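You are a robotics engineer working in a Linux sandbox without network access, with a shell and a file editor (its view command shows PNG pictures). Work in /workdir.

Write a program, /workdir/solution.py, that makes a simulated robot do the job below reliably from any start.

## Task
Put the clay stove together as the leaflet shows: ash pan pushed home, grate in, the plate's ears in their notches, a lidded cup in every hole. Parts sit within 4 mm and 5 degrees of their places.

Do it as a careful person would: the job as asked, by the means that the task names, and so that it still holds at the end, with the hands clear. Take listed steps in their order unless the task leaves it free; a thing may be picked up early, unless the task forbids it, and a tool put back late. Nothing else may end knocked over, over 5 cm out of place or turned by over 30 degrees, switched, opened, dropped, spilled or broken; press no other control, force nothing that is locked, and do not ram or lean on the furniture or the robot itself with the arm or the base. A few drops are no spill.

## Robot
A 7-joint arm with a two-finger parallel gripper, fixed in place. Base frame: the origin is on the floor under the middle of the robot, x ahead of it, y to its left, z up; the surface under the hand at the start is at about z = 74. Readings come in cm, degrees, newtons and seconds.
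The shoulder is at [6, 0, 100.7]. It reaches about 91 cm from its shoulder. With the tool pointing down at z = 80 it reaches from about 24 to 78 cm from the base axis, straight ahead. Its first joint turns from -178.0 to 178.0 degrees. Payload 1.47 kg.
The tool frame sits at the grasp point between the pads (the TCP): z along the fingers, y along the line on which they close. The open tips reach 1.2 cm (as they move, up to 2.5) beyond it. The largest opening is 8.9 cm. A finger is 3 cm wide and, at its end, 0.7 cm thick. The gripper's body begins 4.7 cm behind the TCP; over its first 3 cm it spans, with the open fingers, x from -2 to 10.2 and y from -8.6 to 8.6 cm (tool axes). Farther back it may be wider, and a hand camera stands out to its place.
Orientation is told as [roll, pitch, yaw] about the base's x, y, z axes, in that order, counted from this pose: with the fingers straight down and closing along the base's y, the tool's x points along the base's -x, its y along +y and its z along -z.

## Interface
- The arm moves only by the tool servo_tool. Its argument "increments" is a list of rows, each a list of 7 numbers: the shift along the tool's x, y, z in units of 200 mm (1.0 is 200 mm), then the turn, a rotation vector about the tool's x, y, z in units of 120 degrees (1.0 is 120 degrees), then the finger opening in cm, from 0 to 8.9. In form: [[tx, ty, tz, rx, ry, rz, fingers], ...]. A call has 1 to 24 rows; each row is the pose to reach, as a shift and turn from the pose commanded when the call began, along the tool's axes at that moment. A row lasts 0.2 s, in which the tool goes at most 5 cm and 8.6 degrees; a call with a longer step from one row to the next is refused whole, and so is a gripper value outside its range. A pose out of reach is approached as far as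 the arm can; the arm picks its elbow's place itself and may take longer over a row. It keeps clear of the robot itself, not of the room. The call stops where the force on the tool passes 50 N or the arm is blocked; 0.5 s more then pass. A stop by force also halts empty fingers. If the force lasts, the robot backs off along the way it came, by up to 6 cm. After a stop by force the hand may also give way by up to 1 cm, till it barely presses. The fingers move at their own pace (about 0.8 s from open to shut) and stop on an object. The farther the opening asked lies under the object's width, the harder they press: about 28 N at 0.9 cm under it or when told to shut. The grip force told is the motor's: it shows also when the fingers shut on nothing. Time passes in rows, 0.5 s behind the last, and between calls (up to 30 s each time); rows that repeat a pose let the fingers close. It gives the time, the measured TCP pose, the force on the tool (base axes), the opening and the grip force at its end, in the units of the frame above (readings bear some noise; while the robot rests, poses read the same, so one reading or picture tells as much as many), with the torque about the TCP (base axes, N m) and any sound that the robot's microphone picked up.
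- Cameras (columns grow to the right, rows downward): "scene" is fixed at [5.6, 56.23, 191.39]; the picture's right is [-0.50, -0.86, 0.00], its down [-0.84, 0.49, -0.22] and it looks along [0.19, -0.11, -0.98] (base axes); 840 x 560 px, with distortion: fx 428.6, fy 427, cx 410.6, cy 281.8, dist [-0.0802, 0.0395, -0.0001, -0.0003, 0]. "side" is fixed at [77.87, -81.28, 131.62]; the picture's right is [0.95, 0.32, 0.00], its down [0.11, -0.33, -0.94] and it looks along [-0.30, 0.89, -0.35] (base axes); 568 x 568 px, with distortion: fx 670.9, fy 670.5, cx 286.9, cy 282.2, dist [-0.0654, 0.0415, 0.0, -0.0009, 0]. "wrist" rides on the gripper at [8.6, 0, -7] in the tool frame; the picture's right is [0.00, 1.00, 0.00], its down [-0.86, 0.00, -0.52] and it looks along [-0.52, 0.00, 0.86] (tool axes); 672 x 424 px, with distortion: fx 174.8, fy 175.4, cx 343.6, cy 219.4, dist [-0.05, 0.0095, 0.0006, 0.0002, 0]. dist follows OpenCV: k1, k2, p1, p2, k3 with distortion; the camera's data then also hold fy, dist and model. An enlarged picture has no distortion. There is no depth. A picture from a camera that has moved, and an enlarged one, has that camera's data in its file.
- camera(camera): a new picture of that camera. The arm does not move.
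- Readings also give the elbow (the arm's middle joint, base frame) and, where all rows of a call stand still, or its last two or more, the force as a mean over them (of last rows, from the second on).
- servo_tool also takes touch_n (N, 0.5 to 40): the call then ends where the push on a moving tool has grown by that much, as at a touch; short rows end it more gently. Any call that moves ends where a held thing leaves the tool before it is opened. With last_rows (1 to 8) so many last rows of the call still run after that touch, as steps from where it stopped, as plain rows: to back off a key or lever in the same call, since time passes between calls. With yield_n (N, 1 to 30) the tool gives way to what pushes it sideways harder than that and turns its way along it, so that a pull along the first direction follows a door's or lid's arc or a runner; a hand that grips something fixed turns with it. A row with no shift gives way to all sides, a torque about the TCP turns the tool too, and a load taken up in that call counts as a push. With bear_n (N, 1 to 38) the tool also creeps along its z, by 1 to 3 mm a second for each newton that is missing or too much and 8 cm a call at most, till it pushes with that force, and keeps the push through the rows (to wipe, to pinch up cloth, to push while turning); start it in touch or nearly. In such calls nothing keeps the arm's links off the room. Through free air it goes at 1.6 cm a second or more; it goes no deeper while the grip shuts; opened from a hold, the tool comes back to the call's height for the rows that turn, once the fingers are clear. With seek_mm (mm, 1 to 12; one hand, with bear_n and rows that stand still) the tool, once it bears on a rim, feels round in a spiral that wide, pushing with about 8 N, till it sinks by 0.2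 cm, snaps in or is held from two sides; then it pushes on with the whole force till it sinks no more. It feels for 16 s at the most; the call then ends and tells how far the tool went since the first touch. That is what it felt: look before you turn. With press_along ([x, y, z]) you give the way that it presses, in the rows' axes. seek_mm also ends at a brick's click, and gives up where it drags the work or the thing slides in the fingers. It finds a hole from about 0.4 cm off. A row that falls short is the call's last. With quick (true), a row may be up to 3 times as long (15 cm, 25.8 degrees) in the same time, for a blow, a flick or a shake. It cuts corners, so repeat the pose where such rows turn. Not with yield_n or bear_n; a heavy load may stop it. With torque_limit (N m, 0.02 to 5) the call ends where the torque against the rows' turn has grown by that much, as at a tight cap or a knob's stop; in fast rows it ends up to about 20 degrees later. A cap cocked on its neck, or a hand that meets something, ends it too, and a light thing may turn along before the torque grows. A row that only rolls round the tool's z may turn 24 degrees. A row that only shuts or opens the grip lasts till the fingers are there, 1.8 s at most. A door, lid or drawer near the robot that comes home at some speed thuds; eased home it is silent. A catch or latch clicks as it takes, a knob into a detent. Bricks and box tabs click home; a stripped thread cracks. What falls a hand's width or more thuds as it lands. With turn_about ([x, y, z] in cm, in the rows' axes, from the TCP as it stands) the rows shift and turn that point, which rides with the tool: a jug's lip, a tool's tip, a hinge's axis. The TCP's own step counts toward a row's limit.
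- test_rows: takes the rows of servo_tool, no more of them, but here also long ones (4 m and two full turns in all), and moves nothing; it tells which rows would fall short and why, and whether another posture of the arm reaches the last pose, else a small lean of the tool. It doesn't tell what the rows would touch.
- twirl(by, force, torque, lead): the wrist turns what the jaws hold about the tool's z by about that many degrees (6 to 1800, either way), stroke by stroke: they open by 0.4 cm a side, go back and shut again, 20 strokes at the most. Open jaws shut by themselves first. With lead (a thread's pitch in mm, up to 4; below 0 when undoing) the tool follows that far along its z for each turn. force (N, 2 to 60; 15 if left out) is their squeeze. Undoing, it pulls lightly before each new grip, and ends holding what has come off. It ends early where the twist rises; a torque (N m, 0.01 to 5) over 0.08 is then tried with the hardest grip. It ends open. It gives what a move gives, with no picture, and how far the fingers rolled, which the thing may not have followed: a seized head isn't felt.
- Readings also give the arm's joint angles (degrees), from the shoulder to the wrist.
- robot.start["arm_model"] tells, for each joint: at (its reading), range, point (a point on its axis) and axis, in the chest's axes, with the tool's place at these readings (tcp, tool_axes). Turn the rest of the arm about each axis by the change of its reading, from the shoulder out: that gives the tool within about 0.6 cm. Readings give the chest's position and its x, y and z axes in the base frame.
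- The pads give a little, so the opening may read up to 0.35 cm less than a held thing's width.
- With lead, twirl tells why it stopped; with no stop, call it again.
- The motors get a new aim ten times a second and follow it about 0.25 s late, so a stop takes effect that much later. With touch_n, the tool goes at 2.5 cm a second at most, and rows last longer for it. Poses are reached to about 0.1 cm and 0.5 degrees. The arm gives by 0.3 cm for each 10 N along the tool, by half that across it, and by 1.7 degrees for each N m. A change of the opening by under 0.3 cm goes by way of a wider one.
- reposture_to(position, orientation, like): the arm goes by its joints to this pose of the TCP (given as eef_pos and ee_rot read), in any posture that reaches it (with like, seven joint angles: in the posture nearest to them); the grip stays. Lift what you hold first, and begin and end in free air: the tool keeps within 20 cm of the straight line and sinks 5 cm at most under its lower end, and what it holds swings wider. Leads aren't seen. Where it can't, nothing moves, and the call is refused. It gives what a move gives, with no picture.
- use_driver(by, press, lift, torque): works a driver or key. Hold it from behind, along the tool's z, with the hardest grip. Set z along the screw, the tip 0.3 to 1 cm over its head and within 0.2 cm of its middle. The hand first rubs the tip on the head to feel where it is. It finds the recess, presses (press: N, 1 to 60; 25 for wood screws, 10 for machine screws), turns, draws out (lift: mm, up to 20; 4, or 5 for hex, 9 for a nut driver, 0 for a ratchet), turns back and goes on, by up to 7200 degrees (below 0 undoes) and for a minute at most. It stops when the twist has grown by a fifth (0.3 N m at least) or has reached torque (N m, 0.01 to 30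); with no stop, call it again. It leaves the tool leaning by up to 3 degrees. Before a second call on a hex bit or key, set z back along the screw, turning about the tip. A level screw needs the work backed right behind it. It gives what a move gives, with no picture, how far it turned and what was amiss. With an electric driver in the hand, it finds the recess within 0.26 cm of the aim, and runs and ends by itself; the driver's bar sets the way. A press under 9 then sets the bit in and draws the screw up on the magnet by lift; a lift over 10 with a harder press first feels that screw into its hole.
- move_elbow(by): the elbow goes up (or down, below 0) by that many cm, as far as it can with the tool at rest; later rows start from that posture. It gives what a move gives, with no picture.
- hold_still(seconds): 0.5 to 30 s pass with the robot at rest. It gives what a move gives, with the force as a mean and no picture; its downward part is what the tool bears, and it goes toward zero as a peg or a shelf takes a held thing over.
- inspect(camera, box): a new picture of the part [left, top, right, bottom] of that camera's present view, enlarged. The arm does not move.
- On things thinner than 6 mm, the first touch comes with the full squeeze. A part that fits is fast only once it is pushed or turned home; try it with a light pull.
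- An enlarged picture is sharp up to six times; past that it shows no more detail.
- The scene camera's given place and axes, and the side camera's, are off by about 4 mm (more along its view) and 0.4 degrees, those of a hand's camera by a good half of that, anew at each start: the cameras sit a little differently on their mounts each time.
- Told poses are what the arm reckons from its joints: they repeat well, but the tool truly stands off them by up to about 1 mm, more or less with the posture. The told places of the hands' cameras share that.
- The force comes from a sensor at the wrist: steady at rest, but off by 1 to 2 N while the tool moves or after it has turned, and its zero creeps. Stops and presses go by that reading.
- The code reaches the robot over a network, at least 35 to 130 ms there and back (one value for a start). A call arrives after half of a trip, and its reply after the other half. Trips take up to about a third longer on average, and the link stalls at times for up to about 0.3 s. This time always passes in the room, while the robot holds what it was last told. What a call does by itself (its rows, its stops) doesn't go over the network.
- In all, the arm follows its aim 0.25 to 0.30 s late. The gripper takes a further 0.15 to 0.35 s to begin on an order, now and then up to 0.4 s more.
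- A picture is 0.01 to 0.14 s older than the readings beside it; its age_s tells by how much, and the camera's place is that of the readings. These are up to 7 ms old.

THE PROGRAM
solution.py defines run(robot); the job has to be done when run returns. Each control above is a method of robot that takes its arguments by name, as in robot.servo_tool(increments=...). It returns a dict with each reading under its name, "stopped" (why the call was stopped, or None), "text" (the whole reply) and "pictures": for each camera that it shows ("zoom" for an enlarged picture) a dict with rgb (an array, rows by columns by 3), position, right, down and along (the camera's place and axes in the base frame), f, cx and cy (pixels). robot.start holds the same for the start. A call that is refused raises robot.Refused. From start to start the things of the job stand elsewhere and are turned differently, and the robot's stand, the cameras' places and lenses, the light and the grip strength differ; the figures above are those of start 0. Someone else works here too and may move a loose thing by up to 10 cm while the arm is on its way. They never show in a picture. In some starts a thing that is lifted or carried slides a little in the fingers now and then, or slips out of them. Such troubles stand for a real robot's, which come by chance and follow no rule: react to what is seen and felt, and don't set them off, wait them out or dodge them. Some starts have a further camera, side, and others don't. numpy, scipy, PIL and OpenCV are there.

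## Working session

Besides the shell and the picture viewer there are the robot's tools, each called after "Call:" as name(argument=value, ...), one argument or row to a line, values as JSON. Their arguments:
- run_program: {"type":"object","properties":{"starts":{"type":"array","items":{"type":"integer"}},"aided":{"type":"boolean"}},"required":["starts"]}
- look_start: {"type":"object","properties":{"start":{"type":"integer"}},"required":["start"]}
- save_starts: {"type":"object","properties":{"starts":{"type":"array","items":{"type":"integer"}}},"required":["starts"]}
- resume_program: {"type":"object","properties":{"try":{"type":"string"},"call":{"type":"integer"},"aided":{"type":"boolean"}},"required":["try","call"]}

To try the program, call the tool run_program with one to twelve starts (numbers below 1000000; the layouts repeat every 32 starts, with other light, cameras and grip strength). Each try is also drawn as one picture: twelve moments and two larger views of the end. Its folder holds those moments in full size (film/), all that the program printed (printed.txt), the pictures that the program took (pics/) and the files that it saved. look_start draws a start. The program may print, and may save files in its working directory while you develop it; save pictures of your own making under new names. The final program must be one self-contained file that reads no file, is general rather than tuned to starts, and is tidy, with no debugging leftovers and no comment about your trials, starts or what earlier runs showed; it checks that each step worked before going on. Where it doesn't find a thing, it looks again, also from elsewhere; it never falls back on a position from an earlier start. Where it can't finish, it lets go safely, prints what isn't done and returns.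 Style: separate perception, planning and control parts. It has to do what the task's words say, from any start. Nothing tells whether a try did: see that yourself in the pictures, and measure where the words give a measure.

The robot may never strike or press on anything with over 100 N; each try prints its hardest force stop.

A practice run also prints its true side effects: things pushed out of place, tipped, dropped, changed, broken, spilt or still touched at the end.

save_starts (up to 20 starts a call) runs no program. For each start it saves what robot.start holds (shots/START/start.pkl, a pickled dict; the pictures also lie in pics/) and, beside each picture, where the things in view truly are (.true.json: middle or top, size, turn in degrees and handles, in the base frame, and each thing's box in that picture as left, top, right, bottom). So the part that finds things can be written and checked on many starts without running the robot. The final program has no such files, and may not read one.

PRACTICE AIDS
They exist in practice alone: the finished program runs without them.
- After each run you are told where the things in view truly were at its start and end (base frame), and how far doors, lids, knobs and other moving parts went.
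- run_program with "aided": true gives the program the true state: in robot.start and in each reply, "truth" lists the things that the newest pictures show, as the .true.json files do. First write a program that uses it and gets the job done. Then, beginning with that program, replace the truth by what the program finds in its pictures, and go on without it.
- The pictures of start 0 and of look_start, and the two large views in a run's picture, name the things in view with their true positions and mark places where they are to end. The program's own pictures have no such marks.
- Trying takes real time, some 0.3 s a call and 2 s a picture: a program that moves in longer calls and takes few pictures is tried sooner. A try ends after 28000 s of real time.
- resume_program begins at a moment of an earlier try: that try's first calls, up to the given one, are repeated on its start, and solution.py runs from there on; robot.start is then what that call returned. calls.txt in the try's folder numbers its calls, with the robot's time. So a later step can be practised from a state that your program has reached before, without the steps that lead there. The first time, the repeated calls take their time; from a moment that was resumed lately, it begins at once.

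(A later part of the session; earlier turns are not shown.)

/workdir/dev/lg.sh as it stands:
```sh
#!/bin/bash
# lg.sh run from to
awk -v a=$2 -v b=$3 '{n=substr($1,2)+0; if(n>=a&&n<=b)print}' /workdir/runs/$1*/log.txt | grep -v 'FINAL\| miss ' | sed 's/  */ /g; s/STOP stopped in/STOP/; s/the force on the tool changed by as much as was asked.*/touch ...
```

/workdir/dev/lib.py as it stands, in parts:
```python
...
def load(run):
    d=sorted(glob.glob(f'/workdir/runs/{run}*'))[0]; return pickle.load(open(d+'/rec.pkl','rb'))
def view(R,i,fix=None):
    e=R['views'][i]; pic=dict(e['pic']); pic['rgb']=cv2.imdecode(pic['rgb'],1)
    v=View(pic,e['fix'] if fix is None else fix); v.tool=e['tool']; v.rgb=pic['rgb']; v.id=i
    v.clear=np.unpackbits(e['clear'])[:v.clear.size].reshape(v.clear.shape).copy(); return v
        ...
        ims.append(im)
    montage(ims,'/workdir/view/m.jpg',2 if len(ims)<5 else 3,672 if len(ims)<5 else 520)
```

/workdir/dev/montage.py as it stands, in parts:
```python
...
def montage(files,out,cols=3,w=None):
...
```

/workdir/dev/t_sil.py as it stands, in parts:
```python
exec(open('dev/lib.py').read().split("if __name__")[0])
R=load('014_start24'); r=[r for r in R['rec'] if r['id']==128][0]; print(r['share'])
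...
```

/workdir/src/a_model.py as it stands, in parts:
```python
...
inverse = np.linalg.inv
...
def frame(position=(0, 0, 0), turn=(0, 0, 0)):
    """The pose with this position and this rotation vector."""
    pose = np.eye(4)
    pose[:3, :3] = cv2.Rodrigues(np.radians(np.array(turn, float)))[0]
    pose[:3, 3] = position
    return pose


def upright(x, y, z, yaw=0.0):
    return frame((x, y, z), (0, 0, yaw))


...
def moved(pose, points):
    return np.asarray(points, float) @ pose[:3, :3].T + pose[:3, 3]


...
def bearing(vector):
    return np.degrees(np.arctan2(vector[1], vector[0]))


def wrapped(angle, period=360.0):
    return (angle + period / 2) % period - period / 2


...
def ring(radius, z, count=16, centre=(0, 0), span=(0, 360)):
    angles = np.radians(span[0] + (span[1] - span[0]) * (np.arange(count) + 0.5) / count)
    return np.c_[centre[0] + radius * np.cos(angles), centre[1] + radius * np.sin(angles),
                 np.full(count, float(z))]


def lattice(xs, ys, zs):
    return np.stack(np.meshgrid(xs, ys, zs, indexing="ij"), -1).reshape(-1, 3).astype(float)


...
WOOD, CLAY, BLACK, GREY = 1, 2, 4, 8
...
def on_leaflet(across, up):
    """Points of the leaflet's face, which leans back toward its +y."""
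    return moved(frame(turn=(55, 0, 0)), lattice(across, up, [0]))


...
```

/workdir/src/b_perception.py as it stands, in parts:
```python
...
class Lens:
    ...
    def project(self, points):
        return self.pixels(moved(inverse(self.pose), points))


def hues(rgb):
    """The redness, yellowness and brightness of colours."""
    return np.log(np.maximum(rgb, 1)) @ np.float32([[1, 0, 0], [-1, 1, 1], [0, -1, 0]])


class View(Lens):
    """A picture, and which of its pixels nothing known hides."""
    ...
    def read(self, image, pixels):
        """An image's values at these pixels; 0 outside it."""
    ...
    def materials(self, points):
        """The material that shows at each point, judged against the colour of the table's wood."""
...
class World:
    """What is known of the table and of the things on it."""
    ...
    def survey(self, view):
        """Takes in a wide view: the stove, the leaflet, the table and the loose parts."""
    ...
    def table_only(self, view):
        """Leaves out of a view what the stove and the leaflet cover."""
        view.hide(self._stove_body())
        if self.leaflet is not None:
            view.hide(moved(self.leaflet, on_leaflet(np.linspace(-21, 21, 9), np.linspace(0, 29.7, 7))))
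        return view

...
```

```bash
cd /workdir; cat dev/t_survey.py dev/montage.py; sed -n 1,25p dev/base.py; ls shots/28 shots/28/pics; python3 -c "
import json
t=json.load(open('shots/28/pics/000_scene.true.json'))
t=t if isinstance(t,list) else t.get('things',t)
print(set(o['name'] for o in t))"; ls runs
```

```text
import sys,pickle,json,glob,time
exec(open('src/a_model.py').read()+open('src/b_perception.py').read())
ids=[int(a) for a in sys.argv[1:]] or sorted(int(x.split('/')[1]) for x in glob.glob('shots/*'))
N={'ash pan':PAN,'fire grate':GRATE,'mould plate':PLATE,'clay cake cup':CUP,'clay cup lid':LID}
for i in sorted(ids,key=lambda i:i%32):
    s=pickle.load(open(f'shots/{i}/start.pkl','rb')); T=json.load(open(f'shots/{i}/pics/000_scene.true.json'))['things']
    t0=time.time(); v=View(s['pictures']['scene'],np.eye(4)); w=World(np.array([6,0])); w.survey(v); dt=time.time()-t0
    if w.stove is None: print(i,'no stove'); continue
    v=View(s['pictures']['scene'],np.eye(4))
    sc=lambda k,p:round(float(colour_match(v,k.colours,np.array([[*p[:3,3],yaw_of(p)]]))[0]),2)
    scs={k.name[-5:]:min([sc(k,p.pose) for p in w.of(k)] or [0]) for k in LOOSE_KINDS}; ls=None if w.leaflet is None else sc(LEAFLET,w.leaflet)
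    off=np.array(T[0]['centre'])-w.stove[:3,3]; w.shift(off); S=upright(*w.stove[:3,3],T[0]['yaw'])
    miss=[];err=[];used=[]
    for o in T[1:]:
        c=[p for p in w.of(N[o['name']]) if np.linalg.norm(p.pose[:2,3]-o['centre'][:2])<2 and (not p.kind.period or abs(wrapped(yaw_of(p.pose)-o['yaw'],p.kind.period))<8)]
        if c: used.append(c[0]); err.append(np.linalg.norm(c[0].pose[:2,3]-o['centre'][:2]))
        else: miss.append(o['name'][-5:])
    L=None if w.leaflet is None else inverse(S)@w.leaflet
    print(i,'%.1fs'%dt,'err %.1f'%max(err),list(scs.values()),'miss',miss,'FALSE' if len(used)<len(w.parts) else '',[(p.kind.name,p.pose[:2,3].round()) for p in w.parts if p not in used],'leaf',None if L is None else (L[:2,3].round(1).tolist(),round(yaw_of(L))),ls,'tbl',np.round(sorted(cv2.minAreaRect(w.table)[1])))
import sys,cv2,numpy as np
def montage(files,out,cols=3,w=None):
    ims=[cv2.imread(f) if isinstance(f,str) else f for f in files]
    w=w or ims[0].shape[1]
    ims=[cv2.resize(i,(w,int(i.shape[0]*w/i.shape[1])),interpolation=cv2.INTER_AREA if w<i.shape[1] else cv2.INTER_CUBIC) for i in ims]
    h=max(i.shape[0] for i in ims)
    rows=(len(ims)+cols-1)//cols
    M=np.zeros((rows*h,cols*w,3),np.uint8)
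    for k,i in enumerate(ims):
        r,c=divmod(k,cols); M[r*h:r*h+i.shape[0],c*w:(c+1)*w]=i
    cv2.imwrite(out,M)
if __name__=='__main__':
    montage(sys.argv[4:],sys.argv[1],int(sys.argv[2]),int(sys.argv[3]))
import numpy as np, cv2, pickle, json
from scipy.spatial.transform import Rotation as Rot
R0=np.diag([-1.,1,-1])
def Rz(d): return Rot.from_euler('z',d,degrees=True).as_matrix()
def Ry(d): return Rot.from_euler('y',d,degrees=True).as_matrix()
def Rx(d): return Rot.from_euler('x',d,degrees=True).as_matrix()
def tool_R(head,lean=0):
    # tool x heads toward `head` (deg); lean>0: finger tips swing toward tool x (camera rises)
    return Rz(head-180)@R0@Ry(lean)
def project(pic,P):
    d=np.asarray(P,float)-pic['position']
    z=d@pic['along']; x=d@pic['right']/z; y=d@pic['down']/z
    if pic.get('dist') is not None:
        k1,k2,p1,p2,k3=pic['dist']; r2=x*x+y*y; g=1+r2*(k1+r2*(k2+r2*k3))
        x,y=x*g+2*p1*x*y+p2*(r2+2*x*x),y*g+p1*(r2+2*y*y)+2*p2*x*y
    return np.stack([pic['f']*x+pic['cx'],pic.get('fy',pic['f'])*y+pic['cy']],-1)
class Arm:
    def __init__(s,robot):
        s.robot=robot; s.take(robot.start); s.log=[]; s.wrist0=robot.start['pictures'].get('wrist')
        if s.wrist0 is None: s.wrist0=robot.camera(camera='wrist')['pictures']['wrist']
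        w=s.wrist0; s.cp=s.R.T@(w['position']-s.p); s.cR=s.R.T@np.stack([w['right'],w['down'],w['along']],1)
        s.grip=s.r['grip_width']
    def take(s,r):
        s.r=r; s.p=np.array(r['eef_pos']); s.R=Rot.from_euler('xyz',r['ee_rot'],degrees=True).as_matrix()@R0; s.q=np.array(r['joint angles'])
    def rows(s,poses,**kw):
shots/28:
pics
start.pkl

shots/28/pics:
000_scene.json
000_scene.png
000_scene.true.json
000_side.json
000_side.png
000_side.true.json
000_wrist.json
000_wrist.png
000_wrist.true.json
{'ash pan', 'mould plate', 'clay cake cup', 'fire grate', 'clay stove', 'clay cup lid'}
003_start5
004_start20
005_start20
008_start20
009_start20
010_start20
011_start20
012_start20
013_start20
014_start0
014_start12
014_start24
014_start5
015_start11
015_start13
015_start28
```

```bash
cd /workdir; cat > dev/t_leaf.py <<'E'
exec(open('dev/lib.py').read().split("if __name__")[0])
def crop(v,pose,label):
    im=np.array(v.rgb[...,::-1]); 
    if pose is None: return cv2.resize(im,(300,300))
    c=v.project(moved(pose,on_leaflet([-21,21],[0,29.7])))[[0,1,3,2]]
    cv2.polylines(im,[c.round().astype(np.int32)],True,(0,0,255),1)
    m=c.mean(0).astype(int); im=cv2.copyMakeBorder(im,200,200,200,200,0)[m[1]+200-130:m[1]+200+130,m[0]+200-130:m[0]+200+130].copy()
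    cv2.putText(im,label,(5,20),0,0.6,(255,255,0),2); return im
ims=[]
for r in ['015_start28','015_start11','015_start13','014_start0','014_start12','014_start24']:
    R=load(r); i=min(R['views']); v=view(R,i); v.clear[:]=1
    w=World(np.array([6,0])); w.survey(v); ims.append(crop(v,w.leaflet,r))
for i in (28,67,3,8,59,60):
    s=pickle.load(open(f'shots/{i}/start.pkl','rb')); v=View(s['pictures']['scene'],np.eye(4)); v.rgb=s['pictures']['scene']['rgb']
    w=World(np.array([6,0])); w.survey(v); ims.append(crop(v,w.leaflet,str(i)))
montage(ims,'view/m.jpg',4,390)
E
python3 dev/t_leaf.py
```

```text
(no output)
```

View /workdir/view/m.jpg

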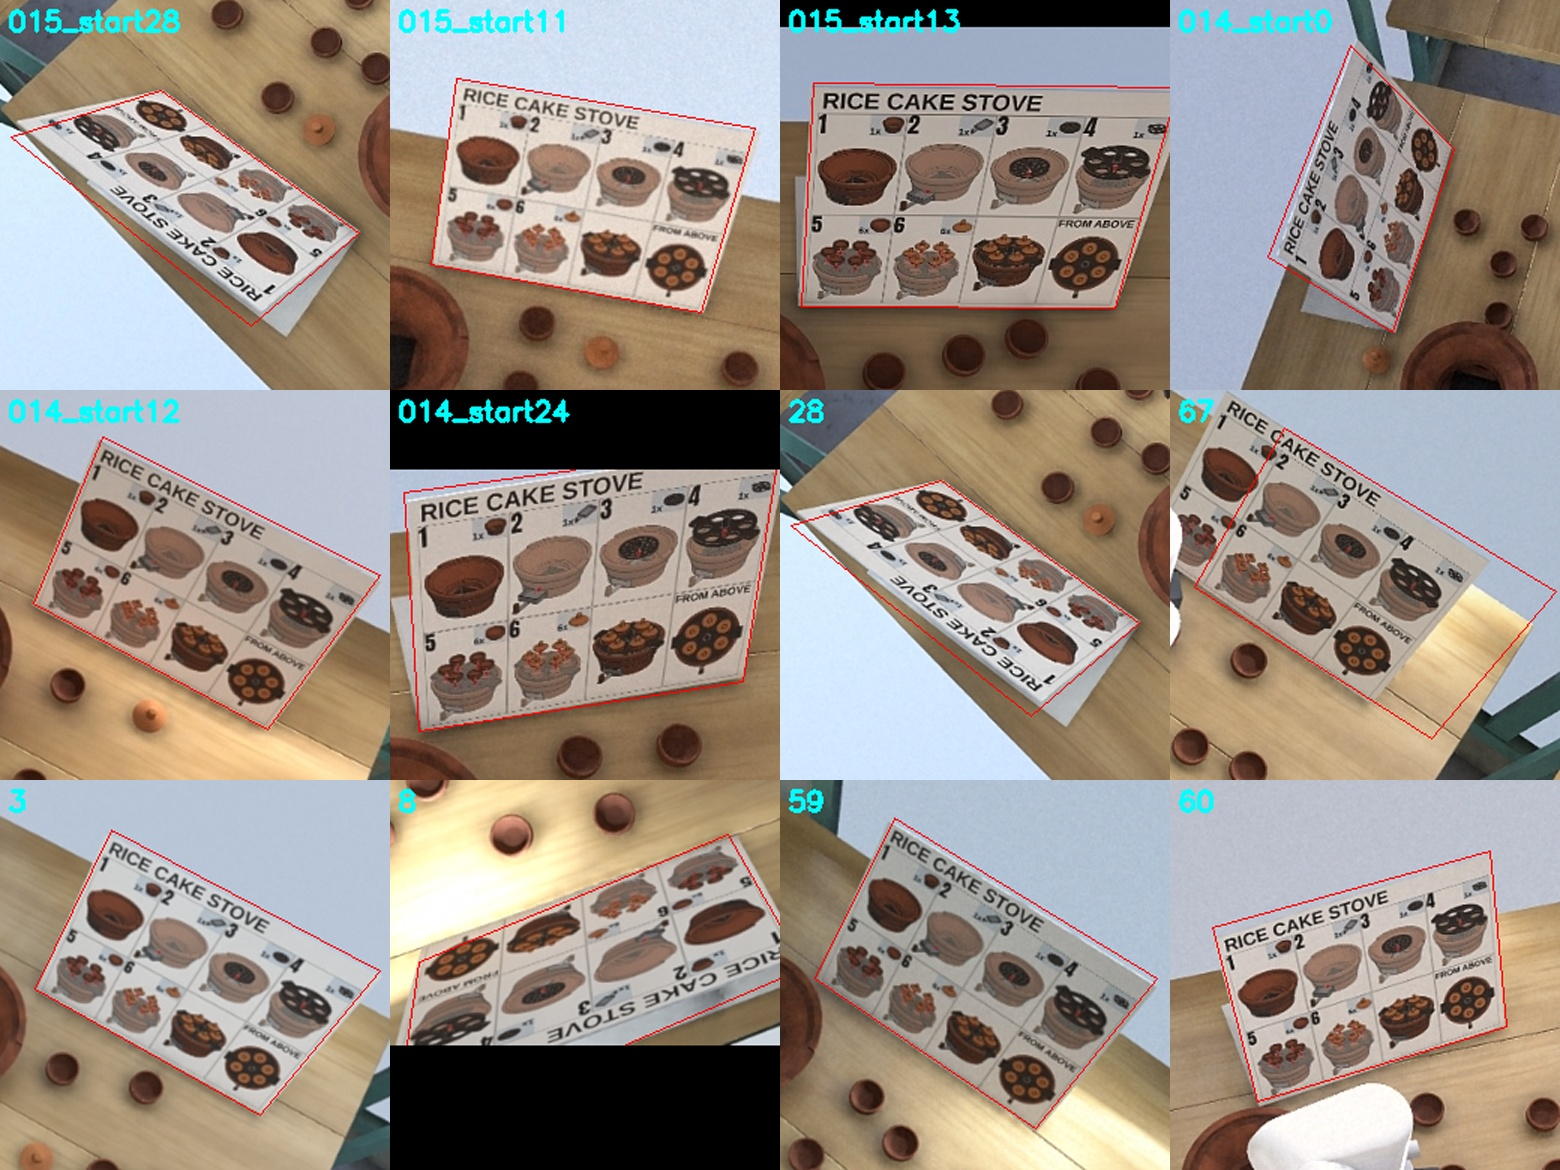

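```bash
cd /workdir; cat > /tmp/l.py <<'E'
exec(open('dev/lib.py').read().split("if __name__")[0])
D={'015_start28':((0,0),[(357,232),(265,308),(160,90),(14,120)]),'015_start11':((390,0),[(435,265),(457,80),(704,312),(761,128)]),'014_start0':((1170,0),[(1395,332),(1281,259),(1452,147),(1359,41)])}
for r,(o,c) in D.items():
    R=load(r); v=view(R,min(R['views'])); v.clear[:]=1
    w=World(np.array([6,0])); w.survey(v)
    m=v.project(moved(w.leaflet,on_leaflet([-21,21],[0,29.7]))).mean(0).astype(int)
    px=(np.array(c)-o)/1.5+m-130
    def res(q):
        P=w.leaflet@upright(q[0],q[1],0,q[2])@frame(turn=(q[3],0,0))
        return (v.project(moved(P,lattice([-q[4],q[4]],[0,q[5]],[0])))-px).ravel()
    f=least_squares(res,[0,0,0,55,21,29.7]); print(r,f.x,f.cost)
    print('  rel stove',(inverse(w.leaflet)@w.stove)[:2,3])
E
python3 /tmp/l.py; grep -n "STOP" runs/015_start28/log.txt | grep -v touch | grep -v "as much as" | head -3 | cut -c1-300
```

```text
015_start28 [ 0.07  0.12  0.66 60.81 21.17 29.71] 3.064942278023554
  rel stove [-25.4 -15.8]
015_start11 [ 0.53 -0.04  0.47 59.89 20.89 30.55] 0.3219202356671571
  rel stove [-24.26 -18.67]
014_start0 [ 0.22 -0.06  1.34 59.91 21.19 29.42] 0.3557936699165444
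  rel stove [-29.92 -18.56]
114:[78 162]     . servo 18  [57.36, 22.88, 90.88] [0.1, 0.2, -156.3] F [2.7, -1.2, 1.1] w 0.99 q [13, 21, 13, 100, -5, 59, 4] STOP stopped in row 12: the held thing left the tool; the commanded pose is now the measured one {'stopped in row 12': 'the held thing left the tool; the commanded pose is n
212:[133 262]      . servo 15  [54.3, 23.88, 86.93] [-0.1, 0.2, -162.1] F [-1.1, 0.3, 0.3] w 4.09 q [12, 20, 16, 109, -7, 52, 13] STOP stopped in row 8: the held thing left the tool; the commanded pose is now the measured one {'stopped in row 8': 'the held thing left the tool; the commanded pose is 
292:[176 344]      . servo 14  [60.64, -16.82, 83.09] [-0.3, -0.3, 142.3] F [-0.4, 0.3, -0.1] w 4.09 q [-13, 28, -5, 102, 4, 50, 18] STOP stopped in row 8: the held thing left the tool; the commanded pose is now the measured one {'stopped in row 8': 'the held thing left the tool; the commanded pose 
```

```bash
cd /workdir; dev/lg.sh 015_start28 376 390 260 | head -24; grep -m1 calibrate runs/015_start28/log.txt; grep -m1 leaflet runs/015_start28/log.txt | sed 's/.*leaflet/leaflet/'
```

```text
[376 680] world pic 376 lid(28.3,-8.0) lid(37.1,-14.5) lid(29.2,-19.5) lid(29.1,-32.5) lid(35.0,-41.2) lid(58.8,-7.6)
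[376 680] > fit_lids
[376 680] > seat_all lid
[376 680] > seat lid
[376 680] > pick lid[58.8 -7.56 74. ]
[377 685] . servo 13 [59.26,-7.55,86.77] [1.3,-11.2,120.0] F [-0.2,0.6,2.4] w 3.6 q [-14,25,3,99,7,64,46] STOP row 13: the force on the tool passed its limit at 58 N (the readings are from after the stop); the commanded pose is now the measured one {'stops so 
[377 685] SETBACK the arm did not arrive: stopped in row 13: the force on the tool passed its limit at 58 N (the readings are from after the stop); the commanded pose is now the measured one
[377 685] > recover
[377 685] > free_hand
[378 686] . servo 1 [59.3,-7.56,86.71] [0.5,-10.6,120.2] F [-0.2,-0.1,0.0] w 4.93 q [-14,24,3,101,7,63,45] {'stops so far': '1,the hardest at 58 N'} 
[379 688] . servo 7 [59.19,-7.56,92.77] [0.5,-10.5,120.2] F [-0.1,-0.4,-0.2] w 4.93 q [-14,20,3,96,7,71,46] {'stops so far': '1,the hardest at 58 N'} 
[380 688] world pic 380 lid(28.3,-8.0) lid(29.2,-19.5) lid(29.1,-32.5) lid(35.0,-41.2) lid(36.6,-14.2) lid(59.0,-7.2)
[380 688] > fit_lids
[380 688] > seat_all lid
[380 688] > seat lid
[380 688] > pick lid[59.04 -7.23 74. ]
[381 691] . servo 6 [59.51,-7.37,86.84] [0.6,-10.7,119.7] F [-2.2,-0.7,5.1] w 3.48 q [-13,25,2,100,8,63,46] STOP row 6: the force on the tool passed its limit at 58 N (the readings are from after the stop); the commanded pose is now the measured one {'stops so
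[381 691] SETBACK the arm did not arrive: stopped in row 6: the force on the tool passed its limit at 58 N (the readings are from after the stop); the commanded pose is now the measured one
[381 691] > recover
[381 691] > free_hand
[382 693] . servo 1 [59.51,-7.38,86.82] [0.4,-10.6,119.8] F [0.2,0.0,-0.3] w 4.81 q [-13,24,2,100,8,63,46] {'stops so far': '2,the hardest at 58 N'} 
[383 695] . servo 7 [59.54,-7.28,92.74] [0.3,-10.0,119.8] F [0.1,0.2,-0.3] w 4.81 q [-13,20,2,96,7,70,47] {'stops so far': '2,the hardest at 58 N'} 
[384 695] world pic 384 lid(28.3,-8.0) lid(29.2,-19.5) lid(29.1,-32.5) lid(35.0,-41.2) lid(36.6,-14.2) lid(58.9,-7.3)
[384 695] > fit_lids
[13 26]   calibrate [-0.08 -0.03 -0.08] [-0.31 -0.08  0.02] [50.76  3.39 73.99] yaw -92.65 share 0.90 err [-0.04 -0.11 -0.01] dyaw 0.4 true tilt 0
leaflet [ 69.62 -19.53] -84
```

```bash
cd /workdir; for r in 015_start11 015_start13 014_start5 014_start12 014_start0; do echo $r; grep "measure pic [0-9]* [0-9]* \(lid\|cup\)" runs/$r/log.txt | awk '{print $5,$6,$7}' | uniq | tr '\n' ';'; grep "measure pic [0-9]* lid.* 85\.[0-9]*\]" runs/$r/log.txt | awk '{print $5}' | tr '\n' ' '; echo; done; grep -n "search lid" runs/015_start1[13]/log.txt | head -3; ls runs/015_start13/pics | wc -l;  ls runs/015_start13/pics | tail -3
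```

```text
015_start11

015_start13
449 453 cup;467 481 
014_start5
181 195 209 223 237 251 
014_start12

014_start0

runs/015_start13/log.txt:817:[494 925]     > search lid
292
583_zoom.png
635_wrist.json
635_wrist.png
```

```bash
cd /workdir; ls runs/015_start13/pics | grep "^49\|^50" | tr '\n' ' '; cat > /tmp/l.py <<'E'
exec(open('dev/lib.py').read().split("if __name__")[0])
fs=[sorted(glob.glob('runs/015_start13/pics/49[5-9]_zoom.png'))[0],'runs/014_start5/pics/209_zoom.png']
ims=[]
for f in fs:
    im=cv2.imread(f); c=hues(cv2.GaussianBlur(np.float32(im[...,::-1]),(0,0),1.5)+8); ims.append(im)
    clay=c[...,0]>0.35
    for w in ([0,1,0],[0,1,0.4]):
        x=c@np.float32(w); print(np.percentile(x[clay],[5,25,50,75,95])); x=x-np.percentile(x[clay],30)
        o=cv2.applyColorMap(np.uint8(np.clip(x*255/0.8+64,0,255)),cv2.COLORMAP_TURBO); o[~clay]=0; ims.append(o)
montage(ims,'view/m.jpg',3,450)
E
python3 /tmp/l.py
```

```text
493_zoom.json 493_zoom.png 499_zoom.json 499_zoom.png 501_zoom.json 501_zoom.png 505_zoom.json 505_zoom.png 507_wrist.json 507_wrist.png 508_zoom.json 508_zoom.png [0.17 0.23 0.26 0.29 0.32]
[1.73 1.81 1.89 2.04 2.12][ WARN:0@1.052] global loadsave.cpp:275 findDecoder imread_('runs/014_start5/pics/209_zoom.png'): can't open/read file: check file path/integrity
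Traceback (most recent call last):
  File "/tmp/l.py", line 5, in <module>
    im=cv2.imread(f); c=hues(cv2.GaussianBlur(np.float32(im[...,::-1]),(0,0),1.5)+8); ims.append(im)
                                                         ~~^^^^^^^^^^
TypeError: 'NoneType' object is not subscriptable
```

View /workdir/view/m.jpg

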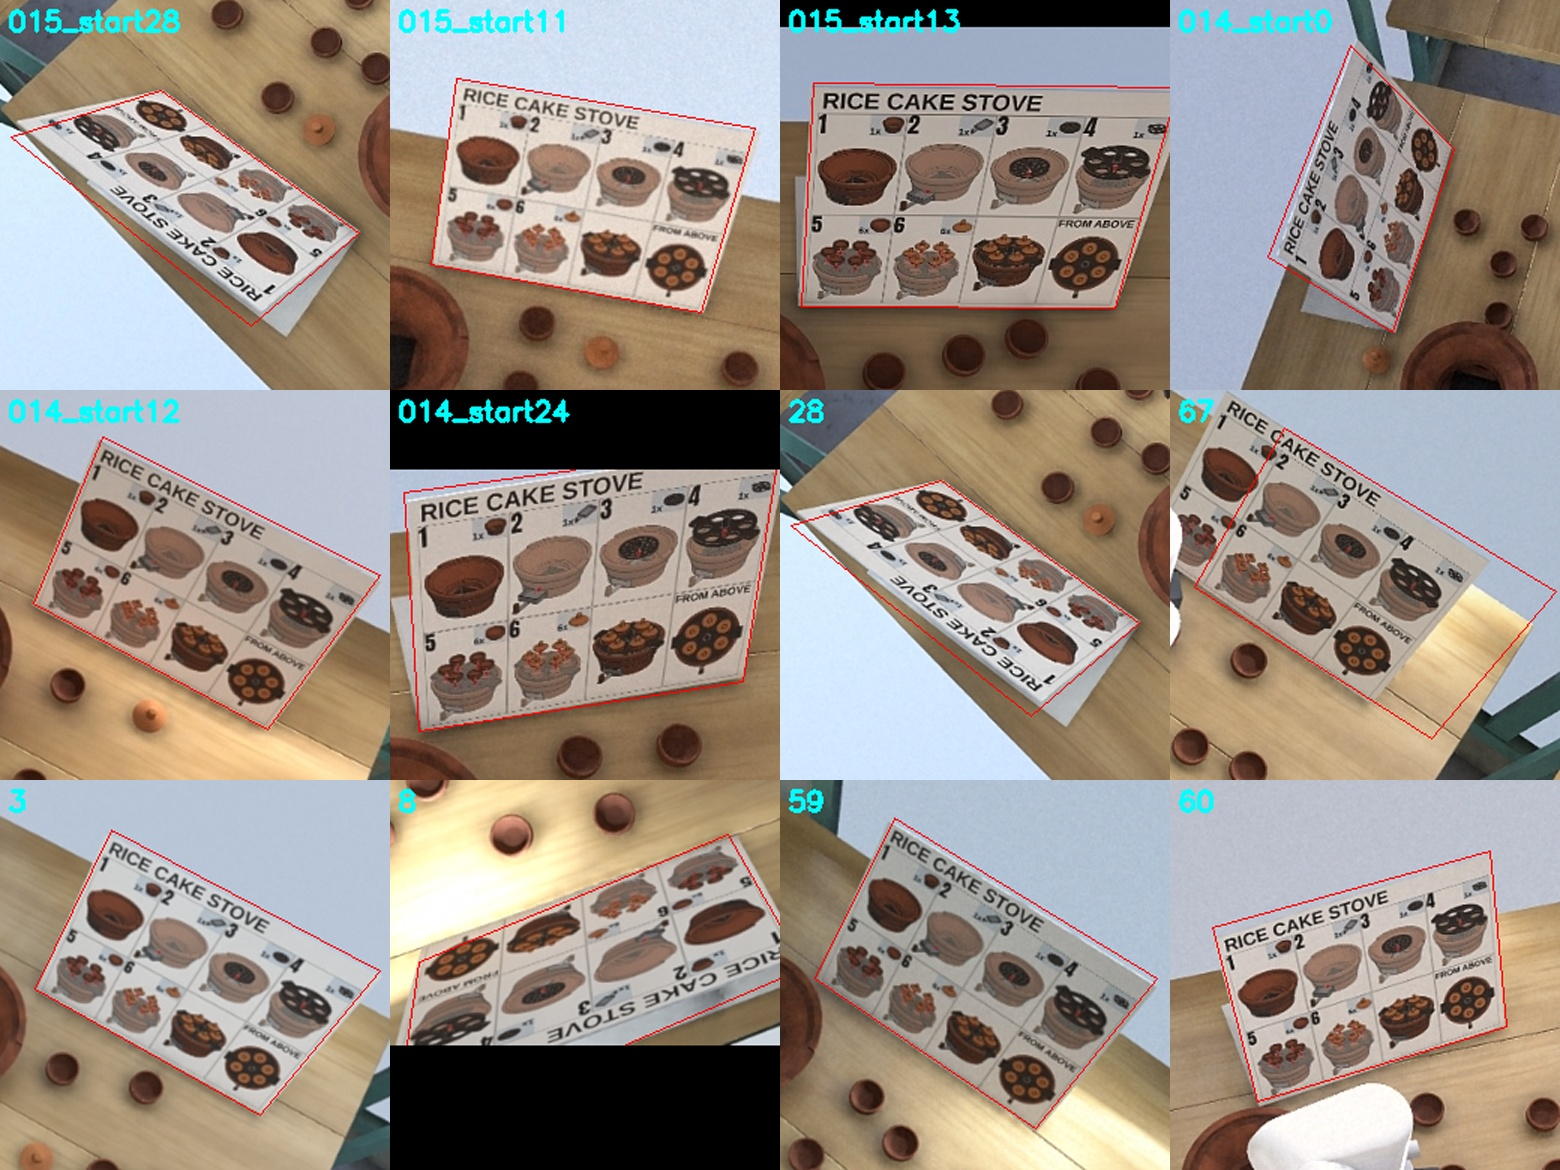

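```bash
cd /workdir; rm view/m.jpg; dev/lg.sh 015_start13 494 499 100; cat > /tmp/l.py <<'E'
exec(open('dev/lib.py').read().split("if __name__")[0])
ims=[]
for im in [cv2.imread('runs/015_start13/pics/499_zoom.png'),np.array(view(load('014_start5'),209).rgb[...,::-1])]:
    c=hues(cv2.GaussianBlur(np.float32(im[...,::-1]),(0,0),1.5)+8); ims.append(im)
    clay=c[...,0]>0.35
    for w in ([0,1,0],[0,1,0.4]):
        x=c@np.float32(w); print(np.percentile(x[clay],[5,25,50,75,95])); x=x-np.percentile(x[clay],30)
        o=cv2.applyColorMap(np.uint8(np.clip(x*255/0.8+64,0,255)),cv2.COLORMAP_TURBO); o[~clay]=0; ims.append(o)
montage(ims,'view/m.jpg',3,400)
E
python3 /tmp/l.py
```

```text
[494 925] world pic 494 lid(38.8,9.2) lid(53.5,4.3) lid(71.8,11.5)
[494 925] > fit_lids
[494 925] > seat_all lid
[494 925] > seat lid
[494 925] > search lid
[495 927] . servo 5 [45.68,38.84,100.66] [0.1,-0.1,-135.7] F [-0.1,-0.1,0.2] w 8.88 q [50,16,-7,91,2
[497 933] . servo 22 [43.91,-18.36,100.83] [-0.1,0.2,154.2] F [0.0,0.1,0.3] w 8.88 q [17,-14,-39,122
[498 936] . servo 15 [11.48,-31.42,108.1] [-0.1,0.3,99.8] F [0.0,0.1,0.0] w 8.83 q [-22,-44,-38,125,
[499 936] world pic 499 lid(38.6,9.0) lid(53.3,4.5) lid(71.7,11.5)
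[499 936] world pic 499 lid(38.6,9.0) lid(53.3,4.5) lid(71.7,11.5) leaflet [78.47 28.32] -46
[0.17 0.23 0.26 0.29 0.32]
[1.73 1.81 1.89 2.04 2.12]
[0.25 0.33 0.48 0.5  0.52]
[1.56 1.88 2.24 2.3  2.33]
```

View /workdir/view/m.jpg

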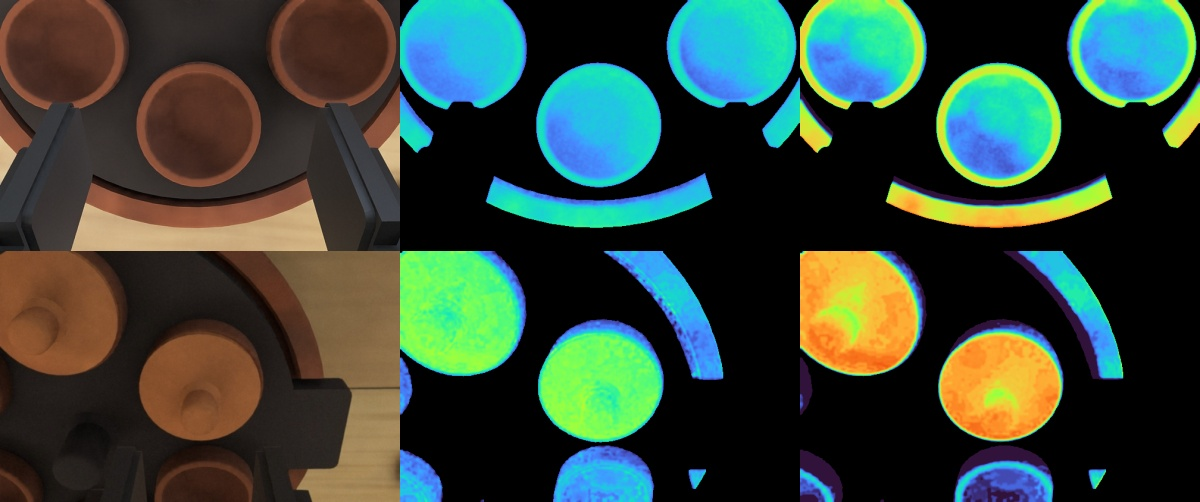

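```bash
cd /workdir; cat > /tmp/l.py <<'E'
exec(open('dev/lib.py').read().split("if __name__")[0])
L=[];C=[]
for i in range(75):
    s=pickle.load(open(f'shots/{i}/start.pkl','rb')); T=json.load(open(f'shots/{i}/pics/000_scene.true.json'))['things']
    v=View(s['pictures']['wrist'],np.eye(4))
    def y(P):
        m=v.materials(P)==CLAY
        return np.median(v.read(v.colour,v.project(P))[m,1]) if m.mean()>0.5 else np.nan
    S=upright(*T[0]['centre'][:2],74); ref=y(moved(S,ring(11.2,10.6,60)))
    w=World(np.array([6,0])); w.stove=S; w.table_only(v)
    l=[y(moved(upright(*o['centre'][:2],74),ring(1.6,1.2,24)))-ref for o in T if o['name']=='clay cup lid']
    c=[y(moved(upright(*o['centre'][:2],74),ring(1.6,2,24)))-ref for o in T if o['name']=='clay cake cup']
    L+=[(x,i) for x in l if x==x]; C+=[(x,i) for x in c if x==x]
L=np.array(L);C=np.array(C)
print(len(L),np.percentile(L[:,0],[0,1,5,25,50,95]),len(C),np.percentile(C[:,0],[5,50,75,95,99,100]))
print(L[L[:,0]<0.12].T, C[C[:,0]>0.07].T)
E
python3 /tmp/l.py 2>&1 | grep -v Warn
```

```text
395 [0.11 0.13 0.13 0.15 0.15 0.18] 396 [-0.03  0.01  0.04  0.08  0.12  0.16]
[[ 0.11  0.11  0.11]
 [ 8.   15.   18.  ]] [[ 0.12  0.08  0.07  0.08  0.08  0.16  0.1   0.14  0.11  0.1   0.08  0.08  0.12  0.13  0.1   0.08  0.07  0.07  0.07  0.13  0.11  0.08  0.08  0.07  0.1   0.09  0.08
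   0.09  0.08  0.1 ]
 [ 5.    5.    5.    5.    8.   12.   12.   14.   14.   18.   18.   18.   33.   37.   37.   37.   37.   37.   37.   43.   43.   48.   48.   49.   63.   65.   65.
  71.   71.   74.  ]]
```

```bash
cd /workdir; cat > /tmp/l.py <<'E'
exec(open('dev/lib.py').read().split("if __name__")[0])
ims=[]
for i in range(75):
    s=pickle.load(open(f'shots/{i}/start.pkl','rb')); T=json.load(open(f'shots/{i}/pics/000_scene.true.json'))['things']
    if 'side' not in s['pictures']: continue
    v=View(s['pictures']['side'],np.eye(4)); S=upright(*T[0]['centre'][:2],74,T[0]['yaw'])
    e=moved(inverse(S),v.pose[:3,3]); b=bearing(e); el=np.degrees(np.arctan2(e[2],np.hypot(*e[:2])))
    if el>30 or not (20<abs(wrapped(b+90))<80): continue
    c=v.project(moved(S,(0,0,5))).astype(int); k=4
    im=cv2.resize(np.array(s['pictures']['side']['rgb'][c[1]-65:c[1]+65,c[0]-85:c[0]+85,::-1]),None,fx=k,fy=k,interpolation=cv2.INTER_CUBIC); im=(255*(im/255.)**0.6).astype(np.uint8)
    for sg in (-90,90):
        for r,z in ((9.2,0),(10.1,3.5),(11,7),(11.9,10.6)):
            p=(v.project(moved(S@upright(0,0,0,b+sg),(r,0,z)))-c+[85.5,65.5])*k
            cv2.circle(im,tuple(p.astype(int)),3,(0,255,0),-1)
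    ims.append(im)
    if len(ims)==2: break
montage(ims,'view/m.jpg',2,600)
E
python3 /tmp/l.py
```

```text
(no output)
```

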